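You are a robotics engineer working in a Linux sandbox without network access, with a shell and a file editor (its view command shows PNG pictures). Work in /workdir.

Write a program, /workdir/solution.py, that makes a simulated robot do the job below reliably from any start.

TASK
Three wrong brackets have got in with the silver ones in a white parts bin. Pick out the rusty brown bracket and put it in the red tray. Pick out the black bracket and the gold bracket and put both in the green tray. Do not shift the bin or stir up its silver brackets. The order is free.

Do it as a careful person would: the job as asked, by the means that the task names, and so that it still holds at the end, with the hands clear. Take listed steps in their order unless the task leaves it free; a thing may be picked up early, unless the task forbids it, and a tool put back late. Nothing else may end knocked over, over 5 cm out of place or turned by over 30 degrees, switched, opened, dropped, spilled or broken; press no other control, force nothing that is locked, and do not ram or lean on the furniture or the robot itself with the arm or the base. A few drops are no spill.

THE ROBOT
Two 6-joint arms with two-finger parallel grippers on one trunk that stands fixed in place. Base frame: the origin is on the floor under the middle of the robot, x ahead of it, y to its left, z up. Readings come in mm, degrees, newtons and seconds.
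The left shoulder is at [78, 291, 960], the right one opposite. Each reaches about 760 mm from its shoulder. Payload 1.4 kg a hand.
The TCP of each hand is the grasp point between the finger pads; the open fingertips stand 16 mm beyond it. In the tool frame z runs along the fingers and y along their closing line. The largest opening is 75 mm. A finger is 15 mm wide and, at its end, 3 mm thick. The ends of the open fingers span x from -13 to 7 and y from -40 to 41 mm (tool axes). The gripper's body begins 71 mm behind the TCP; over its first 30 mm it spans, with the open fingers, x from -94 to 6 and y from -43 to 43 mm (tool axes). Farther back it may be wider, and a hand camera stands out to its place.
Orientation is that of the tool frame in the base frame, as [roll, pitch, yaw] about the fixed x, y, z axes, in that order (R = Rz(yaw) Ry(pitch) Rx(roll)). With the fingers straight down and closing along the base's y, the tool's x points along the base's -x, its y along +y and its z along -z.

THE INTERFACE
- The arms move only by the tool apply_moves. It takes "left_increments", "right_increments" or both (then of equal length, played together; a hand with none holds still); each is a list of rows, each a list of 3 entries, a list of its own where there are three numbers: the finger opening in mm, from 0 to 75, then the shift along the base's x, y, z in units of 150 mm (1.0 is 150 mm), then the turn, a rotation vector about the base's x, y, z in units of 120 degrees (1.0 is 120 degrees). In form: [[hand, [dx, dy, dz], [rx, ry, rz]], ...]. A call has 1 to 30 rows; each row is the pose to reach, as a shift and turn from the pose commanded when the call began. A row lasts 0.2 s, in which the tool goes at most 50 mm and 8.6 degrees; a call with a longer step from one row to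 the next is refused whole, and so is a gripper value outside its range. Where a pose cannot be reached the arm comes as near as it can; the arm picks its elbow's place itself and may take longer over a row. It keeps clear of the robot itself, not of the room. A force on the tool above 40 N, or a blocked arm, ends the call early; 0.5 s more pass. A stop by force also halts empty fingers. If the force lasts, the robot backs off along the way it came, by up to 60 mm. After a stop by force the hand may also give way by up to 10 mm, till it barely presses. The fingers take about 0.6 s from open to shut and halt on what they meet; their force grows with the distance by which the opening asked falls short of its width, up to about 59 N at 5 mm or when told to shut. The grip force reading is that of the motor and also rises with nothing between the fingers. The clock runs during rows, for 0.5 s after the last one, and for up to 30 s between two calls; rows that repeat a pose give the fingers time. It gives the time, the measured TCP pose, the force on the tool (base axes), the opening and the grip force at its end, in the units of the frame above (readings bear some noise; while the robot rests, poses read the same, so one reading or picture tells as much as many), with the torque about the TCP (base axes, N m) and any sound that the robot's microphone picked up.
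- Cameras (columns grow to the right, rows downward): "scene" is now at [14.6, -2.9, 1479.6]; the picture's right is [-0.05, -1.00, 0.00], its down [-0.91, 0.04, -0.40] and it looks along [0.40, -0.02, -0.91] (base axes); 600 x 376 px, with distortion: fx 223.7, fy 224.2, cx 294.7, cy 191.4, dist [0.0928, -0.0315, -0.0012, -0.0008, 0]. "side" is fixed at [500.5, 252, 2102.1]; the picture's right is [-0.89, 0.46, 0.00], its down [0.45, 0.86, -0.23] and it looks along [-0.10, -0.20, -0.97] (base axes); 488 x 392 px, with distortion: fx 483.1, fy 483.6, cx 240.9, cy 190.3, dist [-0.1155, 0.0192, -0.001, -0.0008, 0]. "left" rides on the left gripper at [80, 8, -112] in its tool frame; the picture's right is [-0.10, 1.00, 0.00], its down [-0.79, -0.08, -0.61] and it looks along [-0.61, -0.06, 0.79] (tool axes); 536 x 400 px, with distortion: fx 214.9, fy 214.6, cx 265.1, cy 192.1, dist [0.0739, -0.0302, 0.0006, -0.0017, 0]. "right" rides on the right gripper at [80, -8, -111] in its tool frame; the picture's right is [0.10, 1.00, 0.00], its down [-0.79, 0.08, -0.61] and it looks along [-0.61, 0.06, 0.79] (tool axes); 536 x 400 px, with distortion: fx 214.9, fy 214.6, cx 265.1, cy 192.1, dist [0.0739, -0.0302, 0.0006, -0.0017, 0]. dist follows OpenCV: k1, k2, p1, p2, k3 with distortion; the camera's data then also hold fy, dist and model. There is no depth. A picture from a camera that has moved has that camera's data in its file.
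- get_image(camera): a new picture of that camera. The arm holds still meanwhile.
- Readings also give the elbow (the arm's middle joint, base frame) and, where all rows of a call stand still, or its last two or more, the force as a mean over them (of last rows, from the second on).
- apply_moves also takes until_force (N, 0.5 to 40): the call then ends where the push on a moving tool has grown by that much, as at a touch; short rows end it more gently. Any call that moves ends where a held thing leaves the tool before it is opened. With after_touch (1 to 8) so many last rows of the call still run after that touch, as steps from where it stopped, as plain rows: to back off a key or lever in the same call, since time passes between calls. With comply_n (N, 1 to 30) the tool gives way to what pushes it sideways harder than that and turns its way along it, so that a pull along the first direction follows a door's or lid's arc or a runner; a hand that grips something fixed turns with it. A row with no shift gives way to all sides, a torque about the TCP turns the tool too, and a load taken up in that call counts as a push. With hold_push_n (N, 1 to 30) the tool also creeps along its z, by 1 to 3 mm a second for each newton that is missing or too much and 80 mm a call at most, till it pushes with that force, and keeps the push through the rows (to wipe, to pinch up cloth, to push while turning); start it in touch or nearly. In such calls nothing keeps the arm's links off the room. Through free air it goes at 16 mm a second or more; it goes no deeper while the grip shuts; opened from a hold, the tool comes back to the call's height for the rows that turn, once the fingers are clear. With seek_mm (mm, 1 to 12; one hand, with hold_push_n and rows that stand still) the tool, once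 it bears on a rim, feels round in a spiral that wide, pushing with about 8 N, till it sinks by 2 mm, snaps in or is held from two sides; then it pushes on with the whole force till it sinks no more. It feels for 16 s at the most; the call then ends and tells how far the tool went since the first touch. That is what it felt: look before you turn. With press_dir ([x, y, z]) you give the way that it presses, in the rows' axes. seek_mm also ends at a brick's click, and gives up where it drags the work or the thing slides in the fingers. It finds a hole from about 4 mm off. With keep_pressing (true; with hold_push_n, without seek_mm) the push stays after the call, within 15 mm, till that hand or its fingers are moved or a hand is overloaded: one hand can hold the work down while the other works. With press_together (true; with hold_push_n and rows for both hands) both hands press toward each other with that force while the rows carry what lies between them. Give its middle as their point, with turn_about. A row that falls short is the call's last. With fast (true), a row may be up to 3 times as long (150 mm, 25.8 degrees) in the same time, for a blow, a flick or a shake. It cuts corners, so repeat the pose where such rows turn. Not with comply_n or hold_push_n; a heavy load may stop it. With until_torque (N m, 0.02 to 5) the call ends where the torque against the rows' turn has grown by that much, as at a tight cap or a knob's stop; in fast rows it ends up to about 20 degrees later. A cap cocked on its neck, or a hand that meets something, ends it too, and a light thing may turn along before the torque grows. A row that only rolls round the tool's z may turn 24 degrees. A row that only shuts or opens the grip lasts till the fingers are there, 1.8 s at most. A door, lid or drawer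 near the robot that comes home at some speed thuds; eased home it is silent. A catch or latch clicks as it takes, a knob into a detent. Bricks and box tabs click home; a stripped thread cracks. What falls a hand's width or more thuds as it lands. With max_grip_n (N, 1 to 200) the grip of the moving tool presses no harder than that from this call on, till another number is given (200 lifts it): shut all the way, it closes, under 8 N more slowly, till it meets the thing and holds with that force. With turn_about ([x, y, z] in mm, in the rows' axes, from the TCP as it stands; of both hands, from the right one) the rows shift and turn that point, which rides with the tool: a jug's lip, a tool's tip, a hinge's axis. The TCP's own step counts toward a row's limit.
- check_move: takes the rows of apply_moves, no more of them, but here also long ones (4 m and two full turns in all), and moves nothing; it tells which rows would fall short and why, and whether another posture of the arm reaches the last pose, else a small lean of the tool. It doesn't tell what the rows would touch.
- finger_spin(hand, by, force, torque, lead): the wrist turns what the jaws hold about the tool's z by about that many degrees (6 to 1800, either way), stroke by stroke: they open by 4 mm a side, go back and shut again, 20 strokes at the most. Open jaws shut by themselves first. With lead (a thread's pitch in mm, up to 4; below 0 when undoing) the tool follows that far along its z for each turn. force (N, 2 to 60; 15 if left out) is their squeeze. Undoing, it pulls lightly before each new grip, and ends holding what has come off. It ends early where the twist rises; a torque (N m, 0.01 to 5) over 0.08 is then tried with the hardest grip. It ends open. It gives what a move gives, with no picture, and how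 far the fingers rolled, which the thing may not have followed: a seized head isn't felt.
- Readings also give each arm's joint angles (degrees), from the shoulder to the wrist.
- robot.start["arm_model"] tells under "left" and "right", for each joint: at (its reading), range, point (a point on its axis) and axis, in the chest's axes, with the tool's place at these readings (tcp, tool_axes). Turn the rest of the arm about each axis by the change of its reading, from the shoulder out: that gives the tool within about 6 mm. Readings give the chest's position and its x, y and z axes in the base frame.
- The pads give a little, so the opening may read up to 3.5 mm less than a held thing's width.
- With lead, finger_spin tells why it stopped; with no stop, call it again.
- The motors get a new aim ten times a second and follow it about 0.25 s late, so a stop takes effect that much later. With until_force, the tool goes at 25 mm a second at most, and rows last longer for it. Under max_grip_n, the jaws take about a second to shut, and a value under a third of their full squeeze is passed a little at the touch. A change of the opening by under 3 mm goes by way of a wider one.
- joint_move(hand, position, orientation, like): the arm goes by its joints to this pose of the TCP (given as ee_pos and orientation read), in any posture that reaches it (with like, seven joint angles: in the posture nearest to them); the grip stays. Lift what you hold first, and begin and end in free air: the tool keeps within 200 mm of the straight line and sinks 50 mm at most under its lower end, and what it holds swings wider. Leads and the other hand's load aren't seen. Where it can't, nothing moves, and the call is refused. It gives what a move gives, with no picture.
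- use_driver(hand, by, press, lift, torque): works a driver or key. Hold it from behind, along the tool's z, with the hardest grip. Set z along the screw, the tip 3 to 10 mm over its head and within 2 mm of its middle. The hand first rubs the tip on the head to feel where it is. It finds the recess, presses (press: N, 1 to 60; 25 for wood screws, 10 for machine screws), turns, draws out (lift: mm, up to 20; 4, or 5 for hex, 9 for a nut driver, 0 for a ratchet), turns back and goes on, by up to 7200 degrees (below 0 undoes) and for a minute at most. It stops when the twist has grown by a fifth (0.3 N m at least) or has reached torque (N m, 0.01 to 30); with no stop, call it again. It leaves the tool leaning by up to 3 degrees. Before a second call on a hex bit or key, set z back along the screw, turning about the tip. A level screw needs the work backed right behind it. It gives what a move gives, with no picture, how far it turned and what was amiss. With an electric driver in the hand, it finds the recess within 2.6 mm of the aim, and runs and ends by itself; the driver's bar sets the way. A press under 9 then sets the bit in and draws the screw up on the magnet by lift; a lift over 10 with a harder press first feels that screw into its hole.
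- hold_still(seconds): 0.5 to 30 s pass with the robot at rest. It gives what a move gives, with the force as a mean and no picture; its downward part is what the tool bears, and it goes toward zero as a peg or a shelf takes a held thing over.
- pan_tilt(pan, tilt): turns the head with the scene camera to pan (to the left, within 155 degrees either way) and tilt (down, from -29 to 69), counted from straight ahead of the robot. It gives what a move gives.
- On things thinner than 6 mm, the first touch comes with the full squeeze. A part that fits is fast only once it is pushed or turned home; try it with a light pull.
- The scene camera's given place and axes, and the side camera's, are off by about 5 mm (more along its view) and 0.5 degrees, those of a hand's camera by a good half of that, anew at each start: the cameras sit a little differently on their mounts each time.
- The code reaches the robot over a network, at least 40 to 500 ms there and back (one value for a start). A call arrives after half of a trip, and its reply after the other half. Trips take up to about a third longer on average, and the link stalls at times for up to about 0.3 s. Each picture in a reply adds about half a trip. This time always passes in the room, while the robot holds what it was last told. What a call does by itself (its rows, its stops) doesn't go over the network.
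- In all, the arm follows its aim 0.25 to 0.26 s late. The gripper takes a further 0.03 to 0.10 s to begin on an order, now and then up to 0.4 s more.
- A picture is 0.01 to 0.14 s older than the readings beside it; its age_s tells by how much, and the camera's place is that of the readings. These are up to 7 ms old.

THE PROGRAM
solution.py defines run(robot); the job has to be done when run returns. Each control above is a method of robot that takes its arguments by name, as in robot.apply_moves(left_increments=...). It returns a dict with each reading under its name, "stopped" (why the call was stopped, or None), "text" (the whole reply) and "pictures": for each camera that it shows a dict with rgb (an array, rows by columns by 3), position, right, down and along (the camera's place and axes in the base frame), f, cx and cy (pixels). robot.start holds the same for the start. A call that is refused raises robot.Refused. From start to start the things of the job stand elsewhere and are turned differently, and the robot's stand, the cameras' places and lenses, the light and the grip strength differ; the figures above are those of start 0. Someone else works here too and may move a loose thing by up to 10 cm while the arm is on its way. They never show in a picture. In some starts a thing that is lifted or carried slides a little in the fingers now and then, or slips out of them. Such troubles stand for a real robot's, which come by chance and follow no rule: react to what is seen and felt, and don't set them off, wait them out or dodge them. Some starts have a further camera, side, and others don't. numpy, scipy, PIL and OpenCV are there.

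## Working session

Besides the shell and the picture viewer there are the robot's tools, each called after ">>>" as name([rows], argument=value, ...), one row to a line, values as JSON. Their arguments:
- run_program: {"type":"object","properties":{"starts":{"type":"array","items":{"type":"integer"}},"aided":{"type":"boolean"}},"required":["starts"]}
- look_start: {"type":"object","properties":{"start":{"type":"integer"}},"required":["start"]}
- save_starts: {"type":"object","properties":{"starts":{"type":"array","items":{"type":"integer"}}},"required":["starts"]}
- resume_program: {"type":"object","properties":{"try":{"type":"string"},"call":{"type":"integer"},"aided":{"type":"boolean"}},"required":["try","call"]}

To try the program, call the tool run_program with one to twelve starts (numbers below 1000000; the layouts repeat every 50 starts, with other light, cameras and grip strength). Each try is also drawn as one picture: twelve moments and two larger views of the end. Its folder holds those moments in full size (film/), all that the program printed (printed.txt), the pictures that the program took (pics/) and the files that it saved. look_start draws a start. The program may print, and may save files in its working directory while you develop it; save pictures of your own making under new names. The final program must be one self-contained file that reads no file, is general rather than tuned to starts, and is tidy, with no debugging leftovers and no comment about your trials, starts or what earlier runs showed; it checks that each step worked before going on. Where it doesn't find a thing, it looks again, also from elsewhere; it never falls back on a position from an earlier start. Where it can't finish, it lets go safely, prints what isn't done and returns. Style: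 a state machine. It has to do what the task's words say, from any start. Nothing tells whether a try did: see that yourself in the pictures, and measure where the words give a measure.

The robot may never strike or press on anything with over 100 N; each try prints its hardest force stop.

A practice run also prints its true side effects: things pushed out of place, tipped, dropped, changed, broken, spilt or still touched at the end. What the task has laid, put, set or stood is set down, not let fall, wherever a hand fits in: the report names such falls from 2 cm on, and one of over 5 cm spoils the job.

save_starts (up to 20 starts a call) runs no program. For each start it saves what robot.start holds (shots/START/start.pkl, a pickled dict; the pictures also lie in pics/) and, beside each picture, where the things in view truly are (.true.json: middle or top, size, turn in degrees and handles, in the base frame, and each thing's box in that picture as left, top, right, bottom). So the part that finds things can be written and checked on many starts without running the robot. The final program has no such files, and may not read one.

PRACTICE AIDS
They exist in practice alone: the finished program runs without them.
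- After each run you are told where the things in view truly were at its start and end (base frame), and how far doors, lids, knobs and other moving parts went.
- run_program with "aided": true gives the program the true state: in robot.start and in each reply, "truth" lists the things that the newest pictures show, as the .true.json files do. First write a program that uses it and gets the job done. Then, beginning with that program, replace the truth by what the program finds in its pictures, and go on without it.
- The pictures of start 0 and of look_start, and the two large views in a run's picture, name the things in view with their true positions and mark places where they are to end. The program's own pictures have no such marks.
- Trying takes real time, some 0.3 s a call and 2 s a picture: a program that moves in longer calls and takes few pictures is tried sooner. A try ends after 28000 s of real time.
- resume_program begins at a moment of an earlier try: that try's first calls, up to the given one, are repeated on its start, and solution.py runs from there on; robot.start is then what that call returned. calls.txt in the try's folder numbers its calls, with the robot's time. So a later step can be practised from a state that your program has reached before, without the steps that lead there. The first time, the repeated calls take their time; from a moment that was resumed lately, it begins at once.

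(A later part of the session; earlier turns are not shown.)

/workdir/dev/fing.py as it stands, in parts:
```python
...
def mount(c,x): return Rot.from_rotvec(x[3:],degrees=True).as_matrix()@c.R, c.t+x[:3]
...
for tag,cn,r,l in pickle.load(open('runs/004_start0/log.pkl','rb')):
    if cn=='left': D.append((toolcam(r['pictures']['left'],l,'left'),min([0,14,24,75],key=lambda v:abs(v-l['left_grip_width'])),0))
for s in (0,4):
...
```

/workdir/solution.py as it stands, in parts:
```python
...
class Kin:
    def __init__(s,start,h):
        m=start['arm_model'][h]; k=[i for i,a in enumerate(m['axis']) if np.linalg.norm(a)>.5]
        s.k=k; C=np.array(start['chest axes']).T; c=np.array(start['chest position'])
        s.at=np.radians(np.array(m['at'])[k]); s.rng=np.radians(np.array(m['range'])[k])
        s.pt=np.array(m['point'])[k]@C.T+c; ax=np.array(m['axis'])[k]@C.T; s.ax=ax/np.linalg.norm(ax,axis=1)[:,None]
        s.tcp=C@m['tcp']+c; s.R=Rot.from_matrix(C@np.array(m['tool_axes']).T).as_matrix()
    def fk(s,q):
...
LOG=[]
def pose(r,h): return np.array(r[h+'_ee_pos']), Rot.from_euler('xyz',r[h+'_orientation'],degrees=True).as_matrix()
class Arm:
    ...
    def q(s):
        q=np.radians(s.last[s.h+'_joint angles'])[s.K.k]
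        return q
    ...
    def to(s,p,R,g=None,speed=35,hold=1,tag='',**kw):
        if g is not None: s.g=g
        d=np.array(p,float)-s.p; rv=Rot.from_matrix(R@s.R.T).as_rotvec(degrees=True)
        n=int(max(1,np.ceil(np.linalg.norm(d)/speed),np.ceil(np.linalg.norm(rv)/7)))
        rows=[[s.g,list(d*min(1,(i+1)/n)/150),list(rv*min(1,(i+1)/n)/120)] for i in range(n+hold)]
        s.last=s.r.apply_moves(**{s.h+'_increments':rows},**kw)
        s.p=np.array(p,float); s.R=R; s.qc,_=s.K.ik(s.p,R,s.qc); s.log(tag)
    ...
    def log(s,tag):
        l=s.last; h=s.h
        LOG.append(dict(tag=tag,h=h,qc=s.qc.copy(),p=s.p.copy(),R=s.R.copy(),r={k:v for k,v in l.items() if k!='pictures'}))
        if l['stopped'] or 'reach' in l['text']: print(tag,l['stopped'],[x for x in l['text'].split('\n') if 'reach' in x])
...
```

View /workdir/dev/m.png

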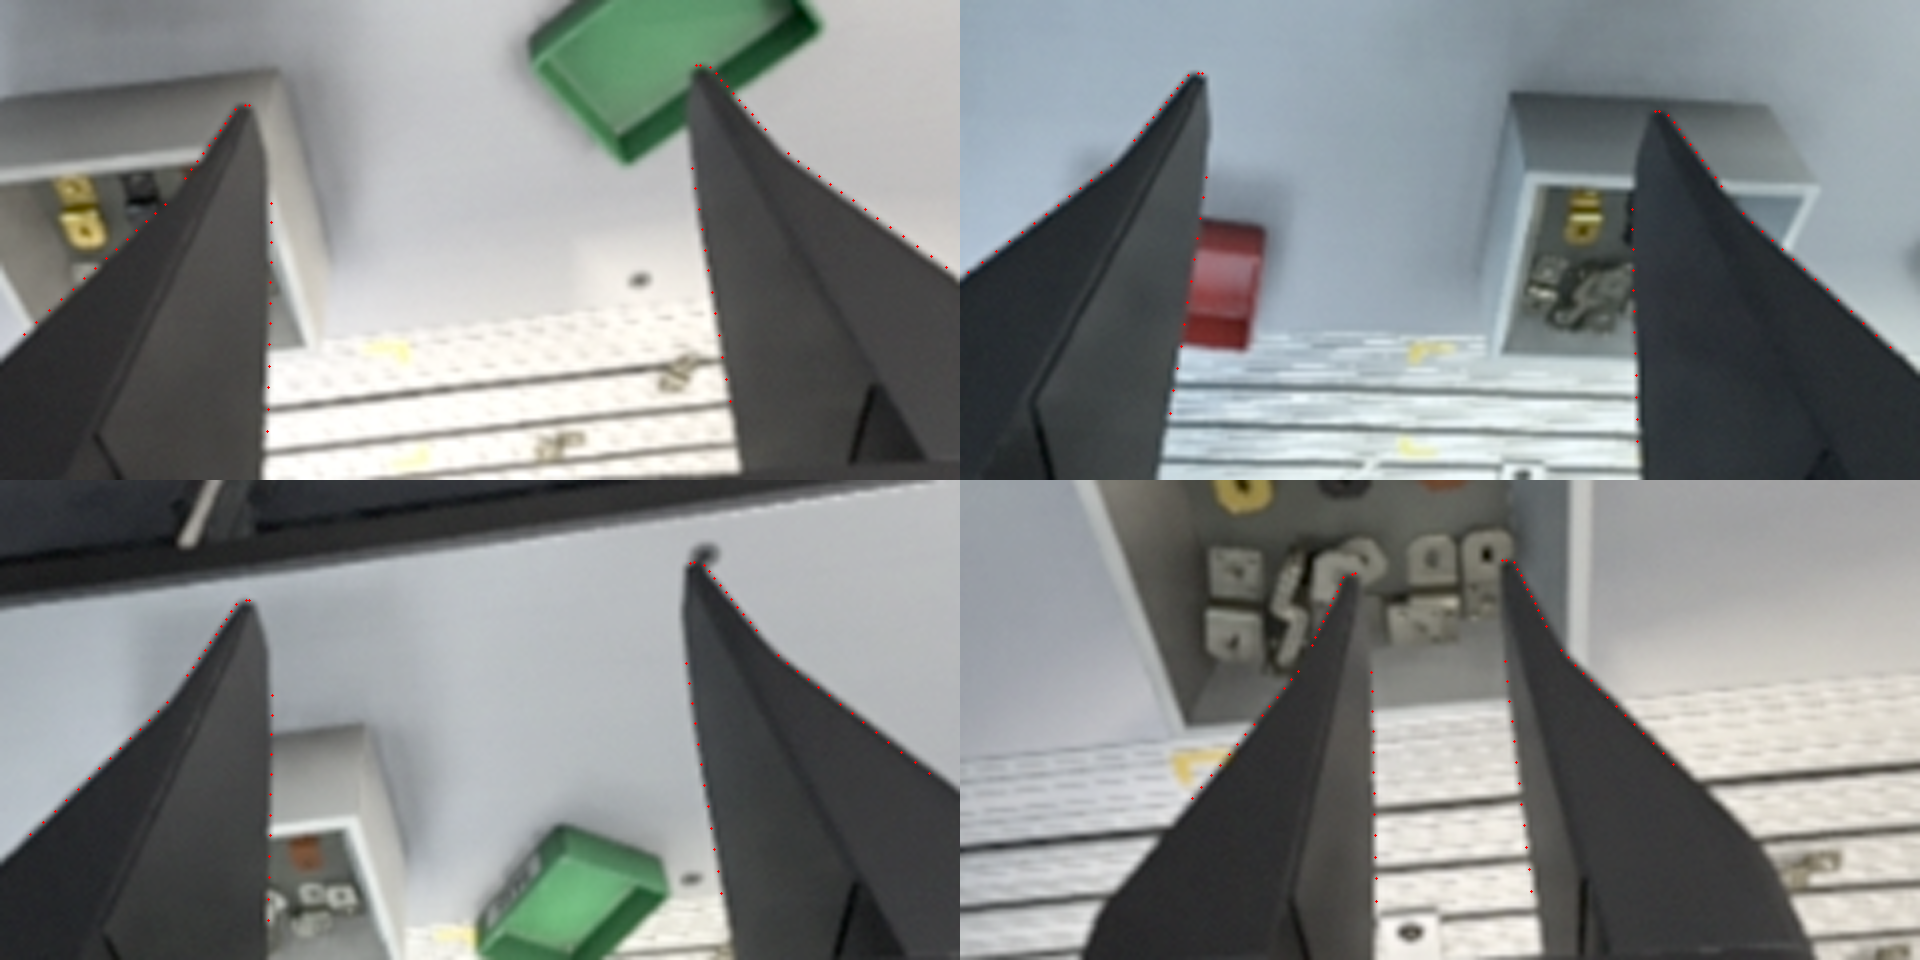

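```bash
cd /workdir; mkdir -p src; cat > src/a_core.py <<'E'
"""Sort the three wrong brackets out of the white bin: rusty to red, gold and black to green.

The joints are soft and their readings are off, so every fine move is made relative to
what the hand's camera sees: the outline of the fingers gives the camera's place on the
hand, and the edges of the bin or of a tray give the hand's true place over them.
Lengths are in mm and angles in degrees.
"""
from dataclasses import dataclass

import cv2
import numpy as np
from scipy.spatial.transform import Rotation

BENCH_Z = 780.0
UP = np.array([0.0, 0.0, 1.0])
TIP = np.array([6.5, 0.0, 15.7])        # the fingertips' lowest corner, tool axes
WIDE_OPEN = 75.0


# ---------------------------------------------------------------- geometry

def turn(vector):
    return Rotation.from_rotvec(vector, degrees=True).as_matrix()


def turn_of(matrix):
    return Rotation.from_matrix(matrix).as_rotvec(degrees=True)


def heading(yaw):
    return np.array([np.cos(np.radians(yaw)), np.sin(np.radians(yaw)), 0.0])


def bearing(vector):
    return float(np.degrees(np.arctan2(vector[1], vector[0])))


def wrap(angle, period=360.0):
    return (angle + period / 2) % period - period / 2


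def tool_axes(yaw, lean, roll=0.0):
    """Fingers down, leaning toward the heading yaw and closing across it."""
    return turn(yaw * UP) @ turn([roll, 0, 0]) @ turn([0, -lean, 0]) @ np.diag([-1.0, 1.0, -1.0])


@dataclass
class Pose:
    at: np.ndarray
    axes: np.ndarray

    def __matmul__(self, other):
        return Pose(self.at + self.axes @ other.at, self.axes @ other.axes)

    def inverse(self):
        return Pose(-self.at @ self.axes, self.axes.T)

    def place(self, points):
        return np.asarray(points, float) @ self.axes.T + self.at

    def local(self, points):
        return (np.asarray(points, float) - self.at) @ self.axes

    def shifted(self, by):
        return Pose(self.at + by, self.axes)

    def toward(self, other, share):
        return Pose(self.at + share * (other.at - self.at),
                    turn(share * turn_of(other.axes @ self.axes.T)) @ self.axes)


def tip_pose(tip, axes):
    """The pose of the tool that has its fingertips at tip."""
    return Pose(np.asarray(tip, float) - axes @ TIP, axes)


def segment(start, end, count):
    """Points along a straight edge, each with the edge's direction."""
    start, end = np.array(start, float), np.array(end, float)
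    points = start + np.linspace(0.06, 0.94, count)[:, None] * (end - start)
    return np.hstack([points, np.tile((end - start) / np.linalg.norm(end - start), (count, 1))])


def corners(half_x, half_y, z):
    return np.array([[-half_x, -half_y, z], [half_x, -half_y, z],
                     [half_x, half_y, z], [-half_x, half_y, z]], float)


# ---------------------------------------------------------------- pictures

class View:
    """A picture with its lens and the pose of its camera."""

    def __init__(self, picture):
        self.rgb = np.asarray(picture["rgb"], np.float32)
        self.focal = np.array([picture["f"], picture.get("fy", picture["f"])], float)
        self.centre = np.array([picture["cx"], picture["cy"]], float)
        self.dist = np.array(picture.get("dist", np.zeros(5)), float)
        axes = np.array([picture["right"], picture["down"], picture["along"]], float).T
        self.pose = Pose(np.array(picture["position"], float), turn(turn_of(axes)))
        self.shade = np.log(self.rgb.mean(axis=2) + 10)
        self.clear = np.ones(self.shade.shape, np.float32)      # 0 where the hand is in the way

    def pixels(self, seen):
        """Pixels of points that are given in the camera's axes."""
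        depth = np.maximum(seen[..., 2], 1.0)
        x, y = seen[..., 0] / depth, seen[..., 1] / depth
        r = np.minimum(x * x + y * y, 2.8)
        k1, k2, p1, p2, k3 = self.dist
        gain = 1 + r * (k1 + r * (k2 + r * k3))
        bent = np.stack([x * gain + 2 * p1 * x * y + p2 * (r + 2 * x * x),
                         y * gain + p1 * (r + 2 * y * y) + 2 * p2 * x * y], axis=-1)
        return np.clip(bent * self.focal + self.centre, -4000, 4000)

    def project(self, points):
        return self.pixels(self.pose.local(points))

    def on_level(self, pixels, z):
        """Where the rays of these pixels meet the height z."""
        matrix = np.array([[self.focal[0], 0, self.centre[0]], [0, self.focal[1], self.centre[1]], [0, 0, 1]])
        flat = cv2.undistortPoints(np.array(pixels, float).reshape(-1, 1, 2), matrix, self.dist)
        rays = np.c_[flat.reshape(-1, 2), np.ones(len(flat))] @ self.pose.axes.T
        return self.pose.at + rays * ((z - self.pose.at[2]) / np.minimum(rays[:, 2:], -1e-3))


def sample(image, pixels, smooth=False):
    """The image's values at these pixels; 0 outside it."""
    grid = pixels.reshape(-1, pixels.shape[-2], 2).astype(np.float32)
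    values = cv2.remap(image, grid, None, cv2.INTER_CUBIC if smooth else cv2.INTER_LINEAR)
    return values.reshape(pixels.shape[:-1] + image.shape[2:])


def hull_mask(shape, pixel_sets):
    mask = np.zeros(shape, np.uint8)
    for pixels in pixel_sets:
        cv2.fillConvexPoly(mask, cv2.convexHull(np.round(pixels * 8).astype(np.int32)), 1, shift=3)
    return mask


class EdgeFit:
    """Finds a camera's pose relative to a model from the model's edges in one channel.

    An edge row holds a point, a direction and a sign: 1 where the channel rises to the
    right of the direction as seen, -1 where it falls, 0 where it may do either.
    The unknown is a shift and a turn of the camera about a pivot.
    """

    def __init__(self, view, channel, camera, pivot, spread, least_step):
        self.view, self.channel, self.camera = view, channel, camera
        self.pivot, self.spread, self.least_step = pivot, np.array(spread, float), least_step
        self.change = np.zeros(6)

    def pose(self):
        spin = turn(self.change[3:])
        return Pose(self.pivot + spin @ (self.camera.at - self.pivot) + self.change[:3], spin @ self.camera.axes)

    def _project(self, points, changes):
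        spins = turn(changes[:, 3:])
        places = self.pivot + spins @ (self.camera.at - self.pivot) + changes[:, :3]
        return self.view.pixels((points[None] - places[:, None]) @ (spins @ self.camera.axes))

    def _normals(self, edges, changes):
        pixels = self._project(edges[:, :3], changes)
        along = self._project(edges[:, :3] + edges[:, 3:6], changes) - pixels
        along /= np.linalg.norm(along, axis=-1, keepdims=True) + 1e-9
        return pixels, np.stack([-along[..., 1], along[..., 0]], axis=-1)

    def search(self, edges, reach=1.0):
        """Coarse step: breeds the changes whose edges lie best on the picture's."""
        rng = np.random.default_rng(0)
        changes = self.change + rng.normal(size=(3000, 6)) * self.spread * reach
        changes[0] = self.change
        for blur, jitter in ((3.0, 0.3), (2.2, 0.2), (1.6, 0.1), (1.2, 0.05), (1.2, 0.0)):
            soft = cv2.GaussianBlur(self.channel, (0, 0), blur)
            slope = np.dstack([cv2.Sobel(soft, -1, 1, 0), cv2.Sobel(soft, -1, 0, 1)])
            slope *= self.view.clear[..., None] * blur / (8 * self.least_step)
            pixels, normals = self._normals(edges, changes)
            rise = (sample(slope, pixels) * normals).sum(axis=-1)
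            rise = np.where(edges[:, 6] == 0, 0.5 * np.abs(rise), rise * edges[:, 6])
            score = np.tanh(rise / 2).sum(axis=1) - 0.1 * ((changes / self.spread) ** 2).sum(axis=1)
            best = changes[np.argsort(-score)[:40]]
            changes = np.vstack([best, np.repeat(best, 25, axis=0)
                                 + rng.normal(size=(1000, 6)) * self.spread * reach * jitter])
        self.change = best[0]

    def _measure(self, edges, radius):
        pixels, normals = (a[0] for a in self._normals(edges, self.change[None]))
        steps = np.arange(-radius - 0.75, radius + 0.76, 0.25)
        across = pixels[:, None] + normals[:, None] * steps[:, None]
        along = normals[:, None, ::-1] * [1, -1]
        profile = np.mean([sample(self.channel, across + k * along, True) for k in (-1, 0, 1)], axis=0)
        rise = profile[:, 6:] - profile[:, :-6]
        rise = np.where(edges[:, 6:] == 0, np.abs(rise), rise * edges[:, 6:])
        peak = rise.argmax(axis=1)
        inner = np.clip(peak, 1, rise.shape[1] - 2)
        before, top, after = (rise[np.arange(len(edges)), inner + k] for k in (-1, 0, 1))
        offset = steps[inner + 3] + 0.125 * (before - after) / np.minimum(before - 2 * top + after, -1e-9)
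        visible = sample(self.view.clear, across * 1.0).min(axis=1) > 0.99
        found = visible & (peak == inner) & (top > self.least_step)
        return pixels + normals * offset[:, None], normals, visible, found

    def refine(self, edges, radii=(4, 3, 2, 2)):
        """Fine step. Gives the share of visible signed edge points that fit, and their number."""
        nudges = np.vstack([np.zeros(6), 0.01 * np.eye(6)])
        for radius in radii:
            marks, normals, visible, found = self._measure(edges, radius)
            for _ in range(5):
                misses = ((self._project(edges[:, :3], self.change + nudges) - marks) * normals).sum(axis=-1)
                slopes = np.c_[(misses[1:] - misses[0]).T / 0.01, edges[:, 6]]
                weights = found / (0.25 + (misses[0] / (0.25 * radius)) ** 2 * 0.25)
                prior = 1 / np.append(self.spread, 0.3) ** 2       # the last unknown is the edges' bloom
                step = np.linalg.solve(slopes.T @ (slopes * weights[:, None]) + np.diag(prior),
                                       slopes.T @ (weights * misses[0]) + prior * np.append(self.change, 0))
                self.change = self.change - step[:6]
        self.debug = (marks, found, misses[0], visible, step[6])
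        signed = visible & (edges[:, 6] != 0)
        good = int((signed & found & (np.abs(misses[0]) < 1.0)).sum())
        return good / max(int(signed.sum()), 1), good


def signed(rows, sign):
    rows = np.vstack(rows)
    return np.c_[rows, np.full(len(rows), sign)]

E
cat > src/b_arm.py <<'E'

# ---------------------------------------------------------------- the arms

def finger_edges(opening):
    """The outline of both fingers as the hand's camera sees it, tool axes."""
    outline = [((7.4, 2.3, 15), (8.1, 5.8, -8), 10), ((8.1, 6.35, -12), (8.6, 17.4, -40), 14),
               ((-37, 1.1, -22), (-9, -0.1, 12), 12), ((7.3, 0.5, 15.1), (7.3, 1.2, 15.1), 2)]
    edges = []
    for side in (-1, 1):
        for start, end, count in outline:
            start, end = ((np.add(p, [0, opening / 2, 0])) * [1, side, 1] for p in (start, end))
            edges.append(signed([segment(start, end, count)], -side))
    return np.vstack(edges)


def hand_parts(opening):
    """Corner points of the convex parts of the hand, tool axes."""
    sections = {16: (-7, 2.5), -10: (-30, 6), -47: (-62, 24), -60: (-70, 30)}    # z: far x, thickness
    parts = []
    for side in (-1, 1):
        rings = [[(x, side * (opening / 2 + y), z) for x in (8, far) for y in (0, thick if x > 0 else 2)]
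                 for z, (far, thick) in sections.items()]
        parts += [np.array(a + b, float) for a, b in zip(rings, rings[1:])]
    parts.append(np.array([(x, y, z) for x in (10, -94) for y in (-45, 45) for z in (-54, -100)], float))
    return parts


class Chain:
    """The joints of one arm, from the robot's own model."""

    def __init__(self, start, side):
        model = start["arm_model"][side]
        chest = Pose(np.array(start["chest position"], float), np.array(start["chest axes"], float).T)
        self.used = [i for i, axis in enumerate(model["axis"]) if np.linalg.norm(axis) > 0.5]
        self.rest = np.array(model["at"], float)[self.used]
        self.points = chest.place(np.array(model["point"])[self.used])
        axes = np.array(model["axis"], float)[self.used] @ chest.axes.T
        self.axes = axes / np.linalg.norm(axes, axis=1, keepdims=True)
        self.tool = chest @ Pose(np.array(model["tcp"], float), turn(turn_of(np.array(model["tool_axes"]).T)))
        self.low, self.high = np.array(model["range"], float)[self.used].T + [[9], [-9]]
        self.low[2] = 20.0      # the elbow stays bent

    def forward(self, angles):
        """The tool's pose, and how its place and turn change with each joint."""
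        link = Pose(np.zeros(3), np.eye(3))
        axes, points = [], []
        for axis, point, spin in zip(self.axes, self.points, turn(self.axes * (angles - self.rest)[:, None])):
            axes.append(link.axes @ axis)
            points.append(link.place(point))
            link = link @ Pose(point - spin @ point, spin)
        tool = link @ self.tool
        return tool, np.vstack([np.radians(np.cross(axes, tool.at - np.array(points))).T, np.array(axes).T])

    def solve(self, pose, angles):
        """Joint angles for a pose, and by how much they miss it (a degree counts as 3 mm)."""
        scale = np.array([1, 1, 1, 3, 3, 3.0])
        for _ in range(30):
            tool, slopes = self.forward(angles)
            miss = scale * np.r_[pose.at - tool.at, turn_of(pose.axes @ tool.axes.T)]
            slopes = slopes * scale[:, None]
            pull = slopes.T @ miss
            slopes[:, ((angles <= self.low) & (pull < 0)) | ((angles >= self.high) & (pull > 0))] = 0
            step = np.linalg.solve(slopes.T @ slopes + 0.005 * np.eye(6), slopes.T @ miss)
            size = np.abs(step).max()
            if size < 0.005:
                break
            angles = np.clip(angles + step * min(1.0, 25 / size), self.low, self.high)
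        return angles, float(np.linalg.norm(miss))


class Interrupted(Exception):
    """A move ended before its goal."""


class Arm:
    """One arm with its gripper and camera. Poses are true ones: readings with the last correction."""

    LAG_RISING = np.array([0.2, 0.55, 0.42, 0.4, 0.42, 0.33])     # how far friction holds each joint back
    LAG_FALLING = np.array([0.2, 0.85, 0.55, 0.42, 0.42, 0.33])

    def __init__(self, robot, side):
        self.robot, self.side = robot, side
        self.chain = Chain(robot.start, side)
        self.base = self.chain.points[0] * [1, 1, 0]
        self.reply = robot.start
        self.opening = WIDE_OPEN
        self.aim = None                     # the commanded joint angles, where they are known
        self.level = np.eye(3)              # the reading's error of tilt ...
        self.rise = 0.0                     # ... and of height
        self.levelled_at = None
        self.mount = None                   # the camera's pose in the tool's axes
        self.calibrated = False

    @property
    def read(self):
        axes = Rotation.from_euler("xyz", self.reply[self.side + "_orientation"], degrees=True).as_matrix()
        return Pose(np.array(self.reply[self.side + "_ee_pos"], float), axes)

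    @property
    def pose(self):
        return Pose(self.read.at + self.rise * UP, self.level @ self.read.axes)

    @property
    def tip(self):
        return self.pose.place(TIP)

    @property
    def width(self):
        return float(self.reply[self.side + "_grip_width"])

    @property
    def angles(self):
        return np.array(self.reply[self.side + "_joint angles"], float)[self.chain.used]

    def as_read(self, pose):
        return Pose(pose.at - self.rise * UP, self.level.T @ pose.axes)

    def jump(self, pose):
        """Goes through free air to a pose that is given outright, so that the aim is known again."""
        angles, _ = self.chain.solve(self.as_read(pose), self.angles)
        goal, _ = self.chain.forward(angles)
        like = np.array(self.reply[self.side + "_joint angles"], float)
        like[self.chain.used] = angles
        self.reply = self.robot.joint_move(
            hand=self.side, position=goal.at.tolist(), like=like.tolist(),
            orientation=Rotation.from_matrix(goal.axes).as_euler("xyz", degrees=True).tolist())
        self._settle(angles)

    def move(self, *poses, step=30.0, opening=None, wait=1):
        """Goes in straight lines through the poses, each joint led by its friction's lag."""
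        self.opening = self.opening if opening is None else opening
        last = self.read
        angles = now = self.chain.solve(last, self.angles)[0]
        path = []
        for goal in map(self.as_read, poses):
            count = max(np.linalg.norm(goal.at - last.at) / step,
                        np.linalg.norm(turn_of(goal.axes @ last.axes.T)) / 6, 1)
            for share in np.linspace(0, 1, int(np.ceil(count)) + 1)[1:]:
                angles = self.chain.solve(last.toward(goal, share), angles)[0]
                path.append(angles)
            last = goal
        aims = []
        for angles in path:
            moved = np.clip((angles - now) / 0.15, -1, 1)
            aims.append(angles + moved * np.where(moved > 0, self.LAG_RISING, self.LAG_FALLING))
            now = np.clip(now, angles - 0.15, angles + 0.15)
        self._play(aims + aims[-1:] * wait)

    def grip(self, opening, wait=1):
        self.opening = opening
        self._play([self.angles if self.aim is None else self.aim] * wait)

    def _play(self, aims):
        origin = self.angles if self.aim is None else self.aim
        path = [origin]
        for aim in aims:
            here, there = self.chain.forward(path[-1])[0], self.chain.forward(aim)[0]
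            count = max(np.linalg.norm(there.at - here.at) / 44,
                        np.linalg.norm(turn_of(there.axes @ here.axes.T)) / 7.6, 1)
            path += list(np.linspace(path[-1], aim, int(np.ceil(count)) + 1)[1:])
        known = self.aim is not None
        for first in range(0, len(path) - 1, 30):
            poses = [self.chain.forward(angles)[0] for angles in path[first:first + 31]]
            rows = [[self.opening, ((p.at - poses[0].at) / 150).tolist(),
                     (turn_of(p.axes @ poses[0].axes.T) / 120).tolist()] for p in poses[1:]]
            self.reply = self.robot.apply_moves(**{self.side + "_increments": rows})
            self._settle(path[first + len(rows)] if known else None)

    def _settle(self, aim):
        self.aim = aim
        if self.reply["stopped"]:
            self.aim = None
            raise Interrupted(f"the {self.side} arm stopped: {self.reply['stopped']}")
        if "out of reach" in self.reply["text"]:
            self.aim = None

    def look(self):
        """A picture from the hand, with the camera's best known pose and the hand masked out."""
        view = View(self.robot.get_image(camera=self.side)["pictures"][self.side])
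        if not self.calibrated:
            self.mount = self.read.inverse() @ view.pose
            if self.width > WIDE_OPEN - 1.5:
                self._calibrate(view)
        view.pose = self.pose @ self.mount
        parts = [view.pixels(self.mount.local(part)) for part in hand_parts(self.width)]
        margin = 3 if self.calibrated else 15
        view.clear -= cv2.dilate(hull_mask(view.clear.shape, parts), np.ones((margin, margin), np.uint8))
        return view

    def _calibrate(self, view):
        """Corrects the camera's place on the hand by the outline of the wide open fingers."""
        fit = EdgeFit(view, view.rgb.mean(axis=2), self.mount, self.mount.at, [3, 1.5, 3, 0.3, 0.3, 0.3], 15)
        edges = finger_edges(WIDE_OPEN)
        fit.search(edges)
        share, _ = fit.refine(edges, (3, 2, 2))
        print('calib', self.side, fit.change.round(2), round(share,2))
        if share > 0.7:
            self.mount, self.calibrated = fit.pose(), True

    def locate(self, view, box, wide=False):
        """Fits a box to the picture. Updates its pose and the arm's correction; False if it isn't there."""
        moved = 300.0 if self.levelled_at is None else np.linalg.norm(self.read.at - self.levelled_at)
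        doubt = 1.0 if wide else float(np.clip(moved / 200, 0.3, 1.0))
        tool = box.frame.inverse() @ self.pose
        fit = EdgeFit(view, box.channel(view), tool @ self.mount, tool.at,
                      doubt * np.array([9, 9, 5, 2.5, 2.5, 3.5]), box.LEAST_STEP)
        fit.search(box.edges(fit.pose(), view)[::2])
        fit.refine(box.edges(fit.pose(), view), (4, 3))
        share, count = fit.refine(box.edges(fit.pose(), view), (2, 2))
        print('  locate', box.name, fit.change.round(1), round(share,2), count, round(fit.debug[4],2))
        self.fit = fit
        if share < box.LEAST_SHARE or count < 25:
            return False
        tool = fit.pose() @ self.mount.inverse()
        spin = self.read.axes @ tool.axes.T
        box.yaw = bearing([spin[0, 0] + spin[1, 1], spin[1, 0] - spin[0, 1]])
        box.xy = (self.read.at - turn(box.yaw * UP) @ tool.at)[:2]
        tool = box.frame @ tool
        self.level, self.rise = tool.axes @ self.read.axes.T, tool.at[2] - self.read.at[2]
        self.levelled_at = self.read.at
        view.pose = self.pose @ self.mount
        return True

E
cat > src/c_box.py <<'E'

# ---------------------------------------------------------------- the bin and the trays

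class Box:
    """An open box that stands on the bench. Its own axes have their origin under its middle."""

    def __init__(self, name):
        self.name = name
        self.xy = None
        self.yaw = 0.0

    @property
    def frame(self):
        return Pose(np.array([*self.xy, BENCH_Z]), turn(self.yaw * UP))


class Bin(Box):
    OUTER, OPENING, FLOOR = (60.0, 63.5), (54.5, 58.0), (41.0, 45.0)       # half sizes
    HEIGHT, FLOOR_Z = 66.0, 40.0
    LEAST_STEP, LEAST_SHARE = 0.04, 0.6

    def channel(self, view):
        return view.shade

    def edges(self, camera, view):
        """The rim, which is lighter than the inside, and the walls that face the camera."""
        inner, top, foot = corners(*self.OPENING, self.HEIGHT), corners(*self.OUTER, self.HEIGHT), corners(*self.OUTER, 0)
        facing = [np.cross(top[(i + 1) % 4] - top[i], UP) @ (camera.at - top[i]) > 1500 for i in range(4)]
        edges = []
        for i in range(4):
            j = (i + 1) % 4
            edges.append(signed([segment(inner[i], inner[j], 28)], 1))
            edges.append(signed([segment(top[i], top[j], 20)], -1 if facing[i] else 0))
            if facing[i]:
                edges.append(signed([segment(foot[i], foot[j], 16)], 0))
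            if facing[i] != facing[j]:
                edges.append(signed([segment(foot[j], top[j], 10)], 0))
        return np.vstack(edges)


class Tray(Box):
    OUTER, OPENING, FLOOR = (52.5, 37.5), (49.5, 34.5), (48.0, 33.0)
    HEIGHT, FLOOR_Z = 28.0, 2.5
    FOOT = (51.0, 36.0)
    LEAST_STEP, LEAST_SHARE = 0.08, 0.6

    def __init__(self, name, band):
        super().__init__(name)
        self.band = band        # which of red, green and blue stands out

    def channel(self, view):
        rgb = view.rgb + 10
        others = np.delete(rgb, self.band, axis=2).max(axis=2)
        return np.clip(np.log(rgb[..., self.band] / others), 0, 0.6)

    def edges(self, camera, view):
        """The outline against the bench: the foot of the walls that face the camera, the top of the others."""
        top, foot = corners(*self.OUTER, self.HEIGHT), corners(*self.FOOT, 0)
        edges = []
        for i in range(4):
            j = (i + 1) % 4
            facing = np.cross(top[j] - top[i], top[i] - foot[i]) @ (camera.at - top[i]) > 0
            ring = foot if facing else top
            edges.append(signed([segment(ring[i], ring[j], 24)[1:-1]], -1))
        return np.vstack(edges)

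E
cat > dev/wrap.py <<'E'

import pickle as _pk
_run = run
class _Rec:
    def __init__(s, r): s._r = r; s.start = r.start; s.Refused = r.Refused; s.log = [('start', {}, r.start)]
    def __getattr__(s, n):
        f = getattr(s._r, n)
        def g(**k):
            o = f(**k); s.log.append((n, k, o)); return o
        return g
NOTES = []
def run(robot):
    rec = _Rec(robot); globals()['REC'] = rec
    try: _run(rec)
    finally: _pk.dump((rec.log, NOTES), open('log.pkl', 'wb'))
E
cat > dev/gather.py <<'E'

def note(tag, a, **k): NOTES.append(dict(tag=tag, i=len(REC.log)-1, side=a.side, pose=(a.pose.at, a.pose.axes), mount=(a.mount.at,a.mount.axes), width=a.width, **k))
def run(robot):
    T={t['name']:t for t in robot.start['truth']}
    arms={s:Arm(robot,s) for s in ('left','right')}
    def park(a):
        sg=1 if a.side=='left' else -1
        return Pose(a.base+230*heading(sg*45)+1000*UP, tool_axes(sg*45,15))
    for a in arms.values(): a.jump(park(a))
    b=T['white parts bin']['centre']
    robot.pan_tilt(pan=bearing(b),tilt=58)
    r=robot.get_image(camera='scene'); T.update({t['name']:t for t in r['truth']})
    def mk(box,n,dy=0): box.xy=np.array(T[n]['centre'][:2]); box.yaw=T[n]['yaw']+dy; return box
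    for name,tn,off in (('rusty bracket','reject tray',0),('yellow zinc bracket','pass tray',-21),('black bracket','pass tray',21)):
        B=mk(Bin('bin'),'white parts bin',90); tray=mk(Tray(tn,0 if off==0 else 1),tn)
        loc=B.frame.local(T[name]['centre'])*[1,1,0]+[-2,0,B.FLOOR_Z]
        a=min(arms.values(),key=lambda a:max(np.linalg.norm(a.base[:2]-B.xy),np.linalg.norm(a.base[:2]-tray.xy)))
        for o in arms.values():
            if o is not a and np.linalg.norm(o.read.at-park(o).at)>30: o.move(o.pose.shifted(30*UP),park(o),step=40)
        def lean(p,yaw,h):
            for l in range(15,46,3):
                q,m=a.chain.solve(tip_pose(p+h*UP,tool_axes(yaw,l)),a.chain.rest)
                if m<1 and q[2]>35: break
            return l
        l=lean(B.frame.place(loc),B.yaw,55)
        P=lambda h:tip_pose(B.frame.place(loc)+h*UP,tool_axes(B.yaw,l))
        def see(tag,box):
            v=a.look(); ok=a.locate(v,box) or a.locate(v,box,True); note(tag,a,ok=ok,box=(box.name,box.xy,box.yaw))
            print(tag,ok,'tip in box',box.frame.local(a.tip).round(1),'lean',l,'level',turn_of(a.level).round(1),round(a.rise,1),'w',a.width,'F',a.reply[a.side+'_contact_force'])
        print('==',name,a.side,loc)
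        if not a.calibrated:
            a.move(P(65),step=40,opening=75); see('calib',B)
            a.grip(40,4); see('calib40',B)
        a.move(P(50),opening=25,wait=3); see('hover',B)
        a.move(P(28),step=10); see('mid',B)
        a.move(P(13),step=8); see('low',B)
        a.move(P(0.5),step=5); see('down',B)
        if B.frame.local(a.tip)[2]>43.5: a.move(P(0),step=5); see('down2',B)
        a.grip(0); see('grip',B); h0=B.frame.local(a.tip)[2]-40
        a.move(P(20),P(50),step=10); see('lift',B)
        z=a.tip[2]
        spot=lambda:tray.frame.place([off,0,tray.FLOOR_Z])
        rad=bearing(spot()-a.base); yaw=lambda:rad+wrap(tray.yaw-rad,90)
        l=lean(spot(),yaw(),80)
        Q=lambda h:tip_pose(spot()+h*UP,tool_axes(yaw(),l))
        a.move(Q(z-782.5)); see('tray_hi',tray)
        a.move(Q(35),step=15); see('tray_mid',tray)
        a.move(Q(12),step=10); see('tray_low',tray)
        a.move(Q(max(h0,0)+.5),step=5); see('tray_down',tray)
        a.grip(22,2)
        a.move(Q(25),Q(85),step=15); see('tray_after',tray)
    for a in arms.values(): a.move(a.pose.shifted(30*UP),park(a),step=40)
    robot.get_image(camera='scene')
E
cat src/a_core.py src/b_arm.py src/c_box.py dev/gather.py dev/wrap.py > solution.py
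cat src/a_core.py src/b_arm.py src/c_box.py > dev/lib.py
python3 - <<'E'
import sys,pickle,time; sys.path.insert(0,'dev')
from lib import *
np.set_printoptions(suppress=True,precision=2,linewidth=170)
class Fake:
    def __init__(s,st): s.start=st; s.p=st['pictures']
    def get_image(s,camera): return {'pictures':s.p}
m,X=pickle.load(open('dev/fing.pkl','rb'))
for s in (0,1,2,4):
    st=pickle.load(open(f'shots/{s}/start.pkl','rb'))
    for k,h in enumerate(('left','right')):
        a=Arm(Fake(st),h); t=time.time(); a.look(); print(X[2*s+k],time.time()-t)
L=pickle.load(open('runs/004_start0/log.pkl','rb'))
f=Fake(pickle.load(open(f'shots/0/start.pkl','rb'))); a=Arm(f,'left'); a.look()
B=Bin('bin');B.xy=np.array([450,20.]); T=Tray('g',1);T.xy=np.array([391,257.]);T.yaw=125
for tag,c,r,l in L[1:-1]:
    a.reply=l; f.p=r['pictures']; v=a.look(); t=time.time(); bx=T if 'tray' in tag else B; print(tag,a.locate(v,bx),bx.xy,bx.yaw,turn_of(a.level),a.rise,time.time()-t)
cv2.imwrite('dev/m.png',cv2.resize(v.rgb[:,:,::-1]*(.5+.5*v.clear[...,None])+np.array([0,0,80])*(1-v.clear[...,None]),None,fx=2,fy=2))
E
```

```text
calib left [ 0.24 -1.37 -1.59 -0.14 -0.06  0.07] 0.89
[-0.12 -0.7  -2.05  0.17  0.05  0.24] 0.3619692325592041
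calib right [-0.25  2.33  2.07 -0.   -0.09 -0.18] 0.84
[-0.35  1.35  1.72 -0.19 -0.02 -0.5 ] 0.2486886978149414
calib left [ 0.86  1.05 -0.55 -0.12  0.12 -0.08] 0.86
[ 0.64  0.61 -0.69 -0.24  0.22 -0.21] 0.280336856842041
calib right [-1.09 -1.2  -0.87 -0.05  0.26  0.27] 0.88
[-0.55 -0.65 -0.63  0.14 -0.01  0.39] 0.2751922607421875
calib left [-1.8  -0.56  1.1  -0.17 -0.15  0.01] 1.0
[-2.78 -0.12 -0.09  0.    0.46  0.08] 0.2781827449798584
calib right [ 3.23 -1.15 -1.91  0.12 -0.01  0.1 ] 0.96
[ 2.75 -0.76 -1.87  0.18  0.19  0.24] 0.2719392776489258
calib left [-4.21 -0.45  3.93  0.   -0.12  0.2 ] 0.91
[-1.81 -0.24  1.65  0.05 -0.54  0.15] 0.22490906715393066
calib right [-1.29  1.13 -4.17  0.04  0.04 -0.06] 0.89
[-1.24  0.55 -3.62 -0.11 -0.06 -0.24] 0.20489144325256348
calib left [ 0.24 -1.37 -1.59 -0.14 -0.06  0.07] 0.89
  locate bin [ 4.9  7.6  1.4  3.   1.7 -0. ] 0.98 118 0.07
z960g75 True [445.12  12.43] 0.012516630862671033 [3.05 1.66 0.  ] 1.40361941360743 0.30815672874450684
  locate bin [ 0.2  0.5 -0.6  0.3 -0.2  0.2] 1.0 119 0.0
z920g75 True [444.83  11.88] -0.14968946269764896 [ 3.38  1.45 -0.  ] 0.8229713699465719 0.2842750549316406
  locate bin [-0.   0.1 -0.5 -0.   0.  -0.1] 1.0 109 0.05
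z920g24 True [444.91  11.87] -0.0667986293330799 [ 3.33  1.47 -0.  ] 0.3252716660505257 0.29427170753479004
  locate bin [ 0.   0.1 -0.2 -0.  -0.1  0.1] 1.0 114 -0.02
z920g0 True [444.88  11.72] -0.15751544709232615 [ 3.31  1.41 -0.  ] 0.08155346942930919 0.3412814140319824
  locate bin [ 0.2  1.1 -0.2 -0.1  0.  -0.1] 1.0 101 -0.03
z890g24 True [444.73  10.68] -0.10576314853259627 [ 3.26  1.42 -0.  ] -0.10113799510577337 0.29863572120666504
  locate bin [-0.8  0.3  0.3 -0.   0.3 -0.1] 1.0 78 0.01
z870g24 True [445.55  10.43] 0.05067519240093215 [ 3.25  1.76 -0.  ] 0.23978897430504276 0.27002429962158203
  locate bin [ 0.  -0.1  0.8 -0.  -0.1  0.1] 1.0 84 -0.04
end True [445.49  10.5 ] -0.0033961644031230377 [3.23 1.65 0.  ] 1.0467067321744707 0.2681558132171631
  locate g [-1.4 -3.1  6.7  1.9  0.2 -0.1] 1.0 86 -0.33
tray960 True [387.64 256.33] 125.11972056062642 [1.96 3.14 0.  ] 7.720366121663233 0.13791346549987793
  locate g [ 0.4 -0.5  0.3  0.6 -0.4  0.1] 0.99 80 -0.25
tray900 True [387.49 255.76] 125.05476054728265 [1.92 3.85 0.  ] 8.013118616184443 0.13500595092773438
  locate g [-0.2  1.9 -0.2 -0.1 -0.6 -0.2] 0.95 70 -0.25
tray860 True [388.94 257.02] 125.21564479079558 [ 2.46  4.05 -0.  ] 7.764057259682318 0.13515710830688477[ WARN:0@5.610] global loadsave.cpp:1063 imwrite_ Unsupported depth image for selected encoder is fallbacked to CV_8U.
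```

View /workdir/dev/m.png

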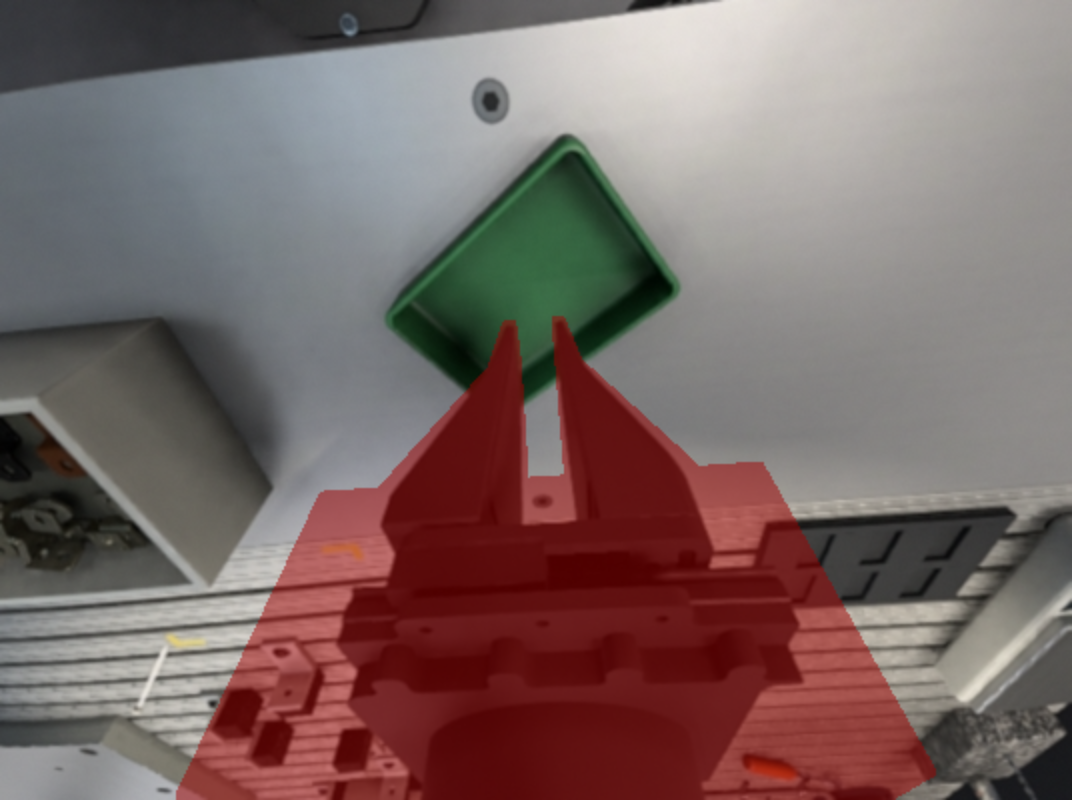

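```bash
cd /workdir; ls; ls src dev runs; wc -l src/* dev/*.py solution.py
```

```text
dev
pics
runs
shots
solution.py
src
start0
dev:
an1.py
an2.py
base.py
exp1.py
exp2.py
fing.pkl
fing.py
fit0.py
gather.py
kin.py
lib.py
m.png
m2.png
m2.py
mk.sh
mont.py
summ.py
vis.py
wrap.py

runs:
004_start0
005_start0
005_start4
006_start11
006_start6
006_start9

src:
a_core.py
b_arm.py
c_box.py
  224 src/a_core.py
  223 src/b_arm.py
   66 src/c_box.py
   25 dev/an1.py
   21 dev/an2.py
   26 dev/base.py
   14 dev/exp1.py
   16 dev/exp2.py
   68 dev/fing.py
   60 dev/fit0.py
   53 dev/gather.py
   35 dev/kin.py
  513 dev/lib.py
   18 dev/m2.py
    9 dev/mont.py
   17 dev/summ.py
   25 dev/vis.py
   15 dev/wrap.py
  581 solution.py
 2009 total
```

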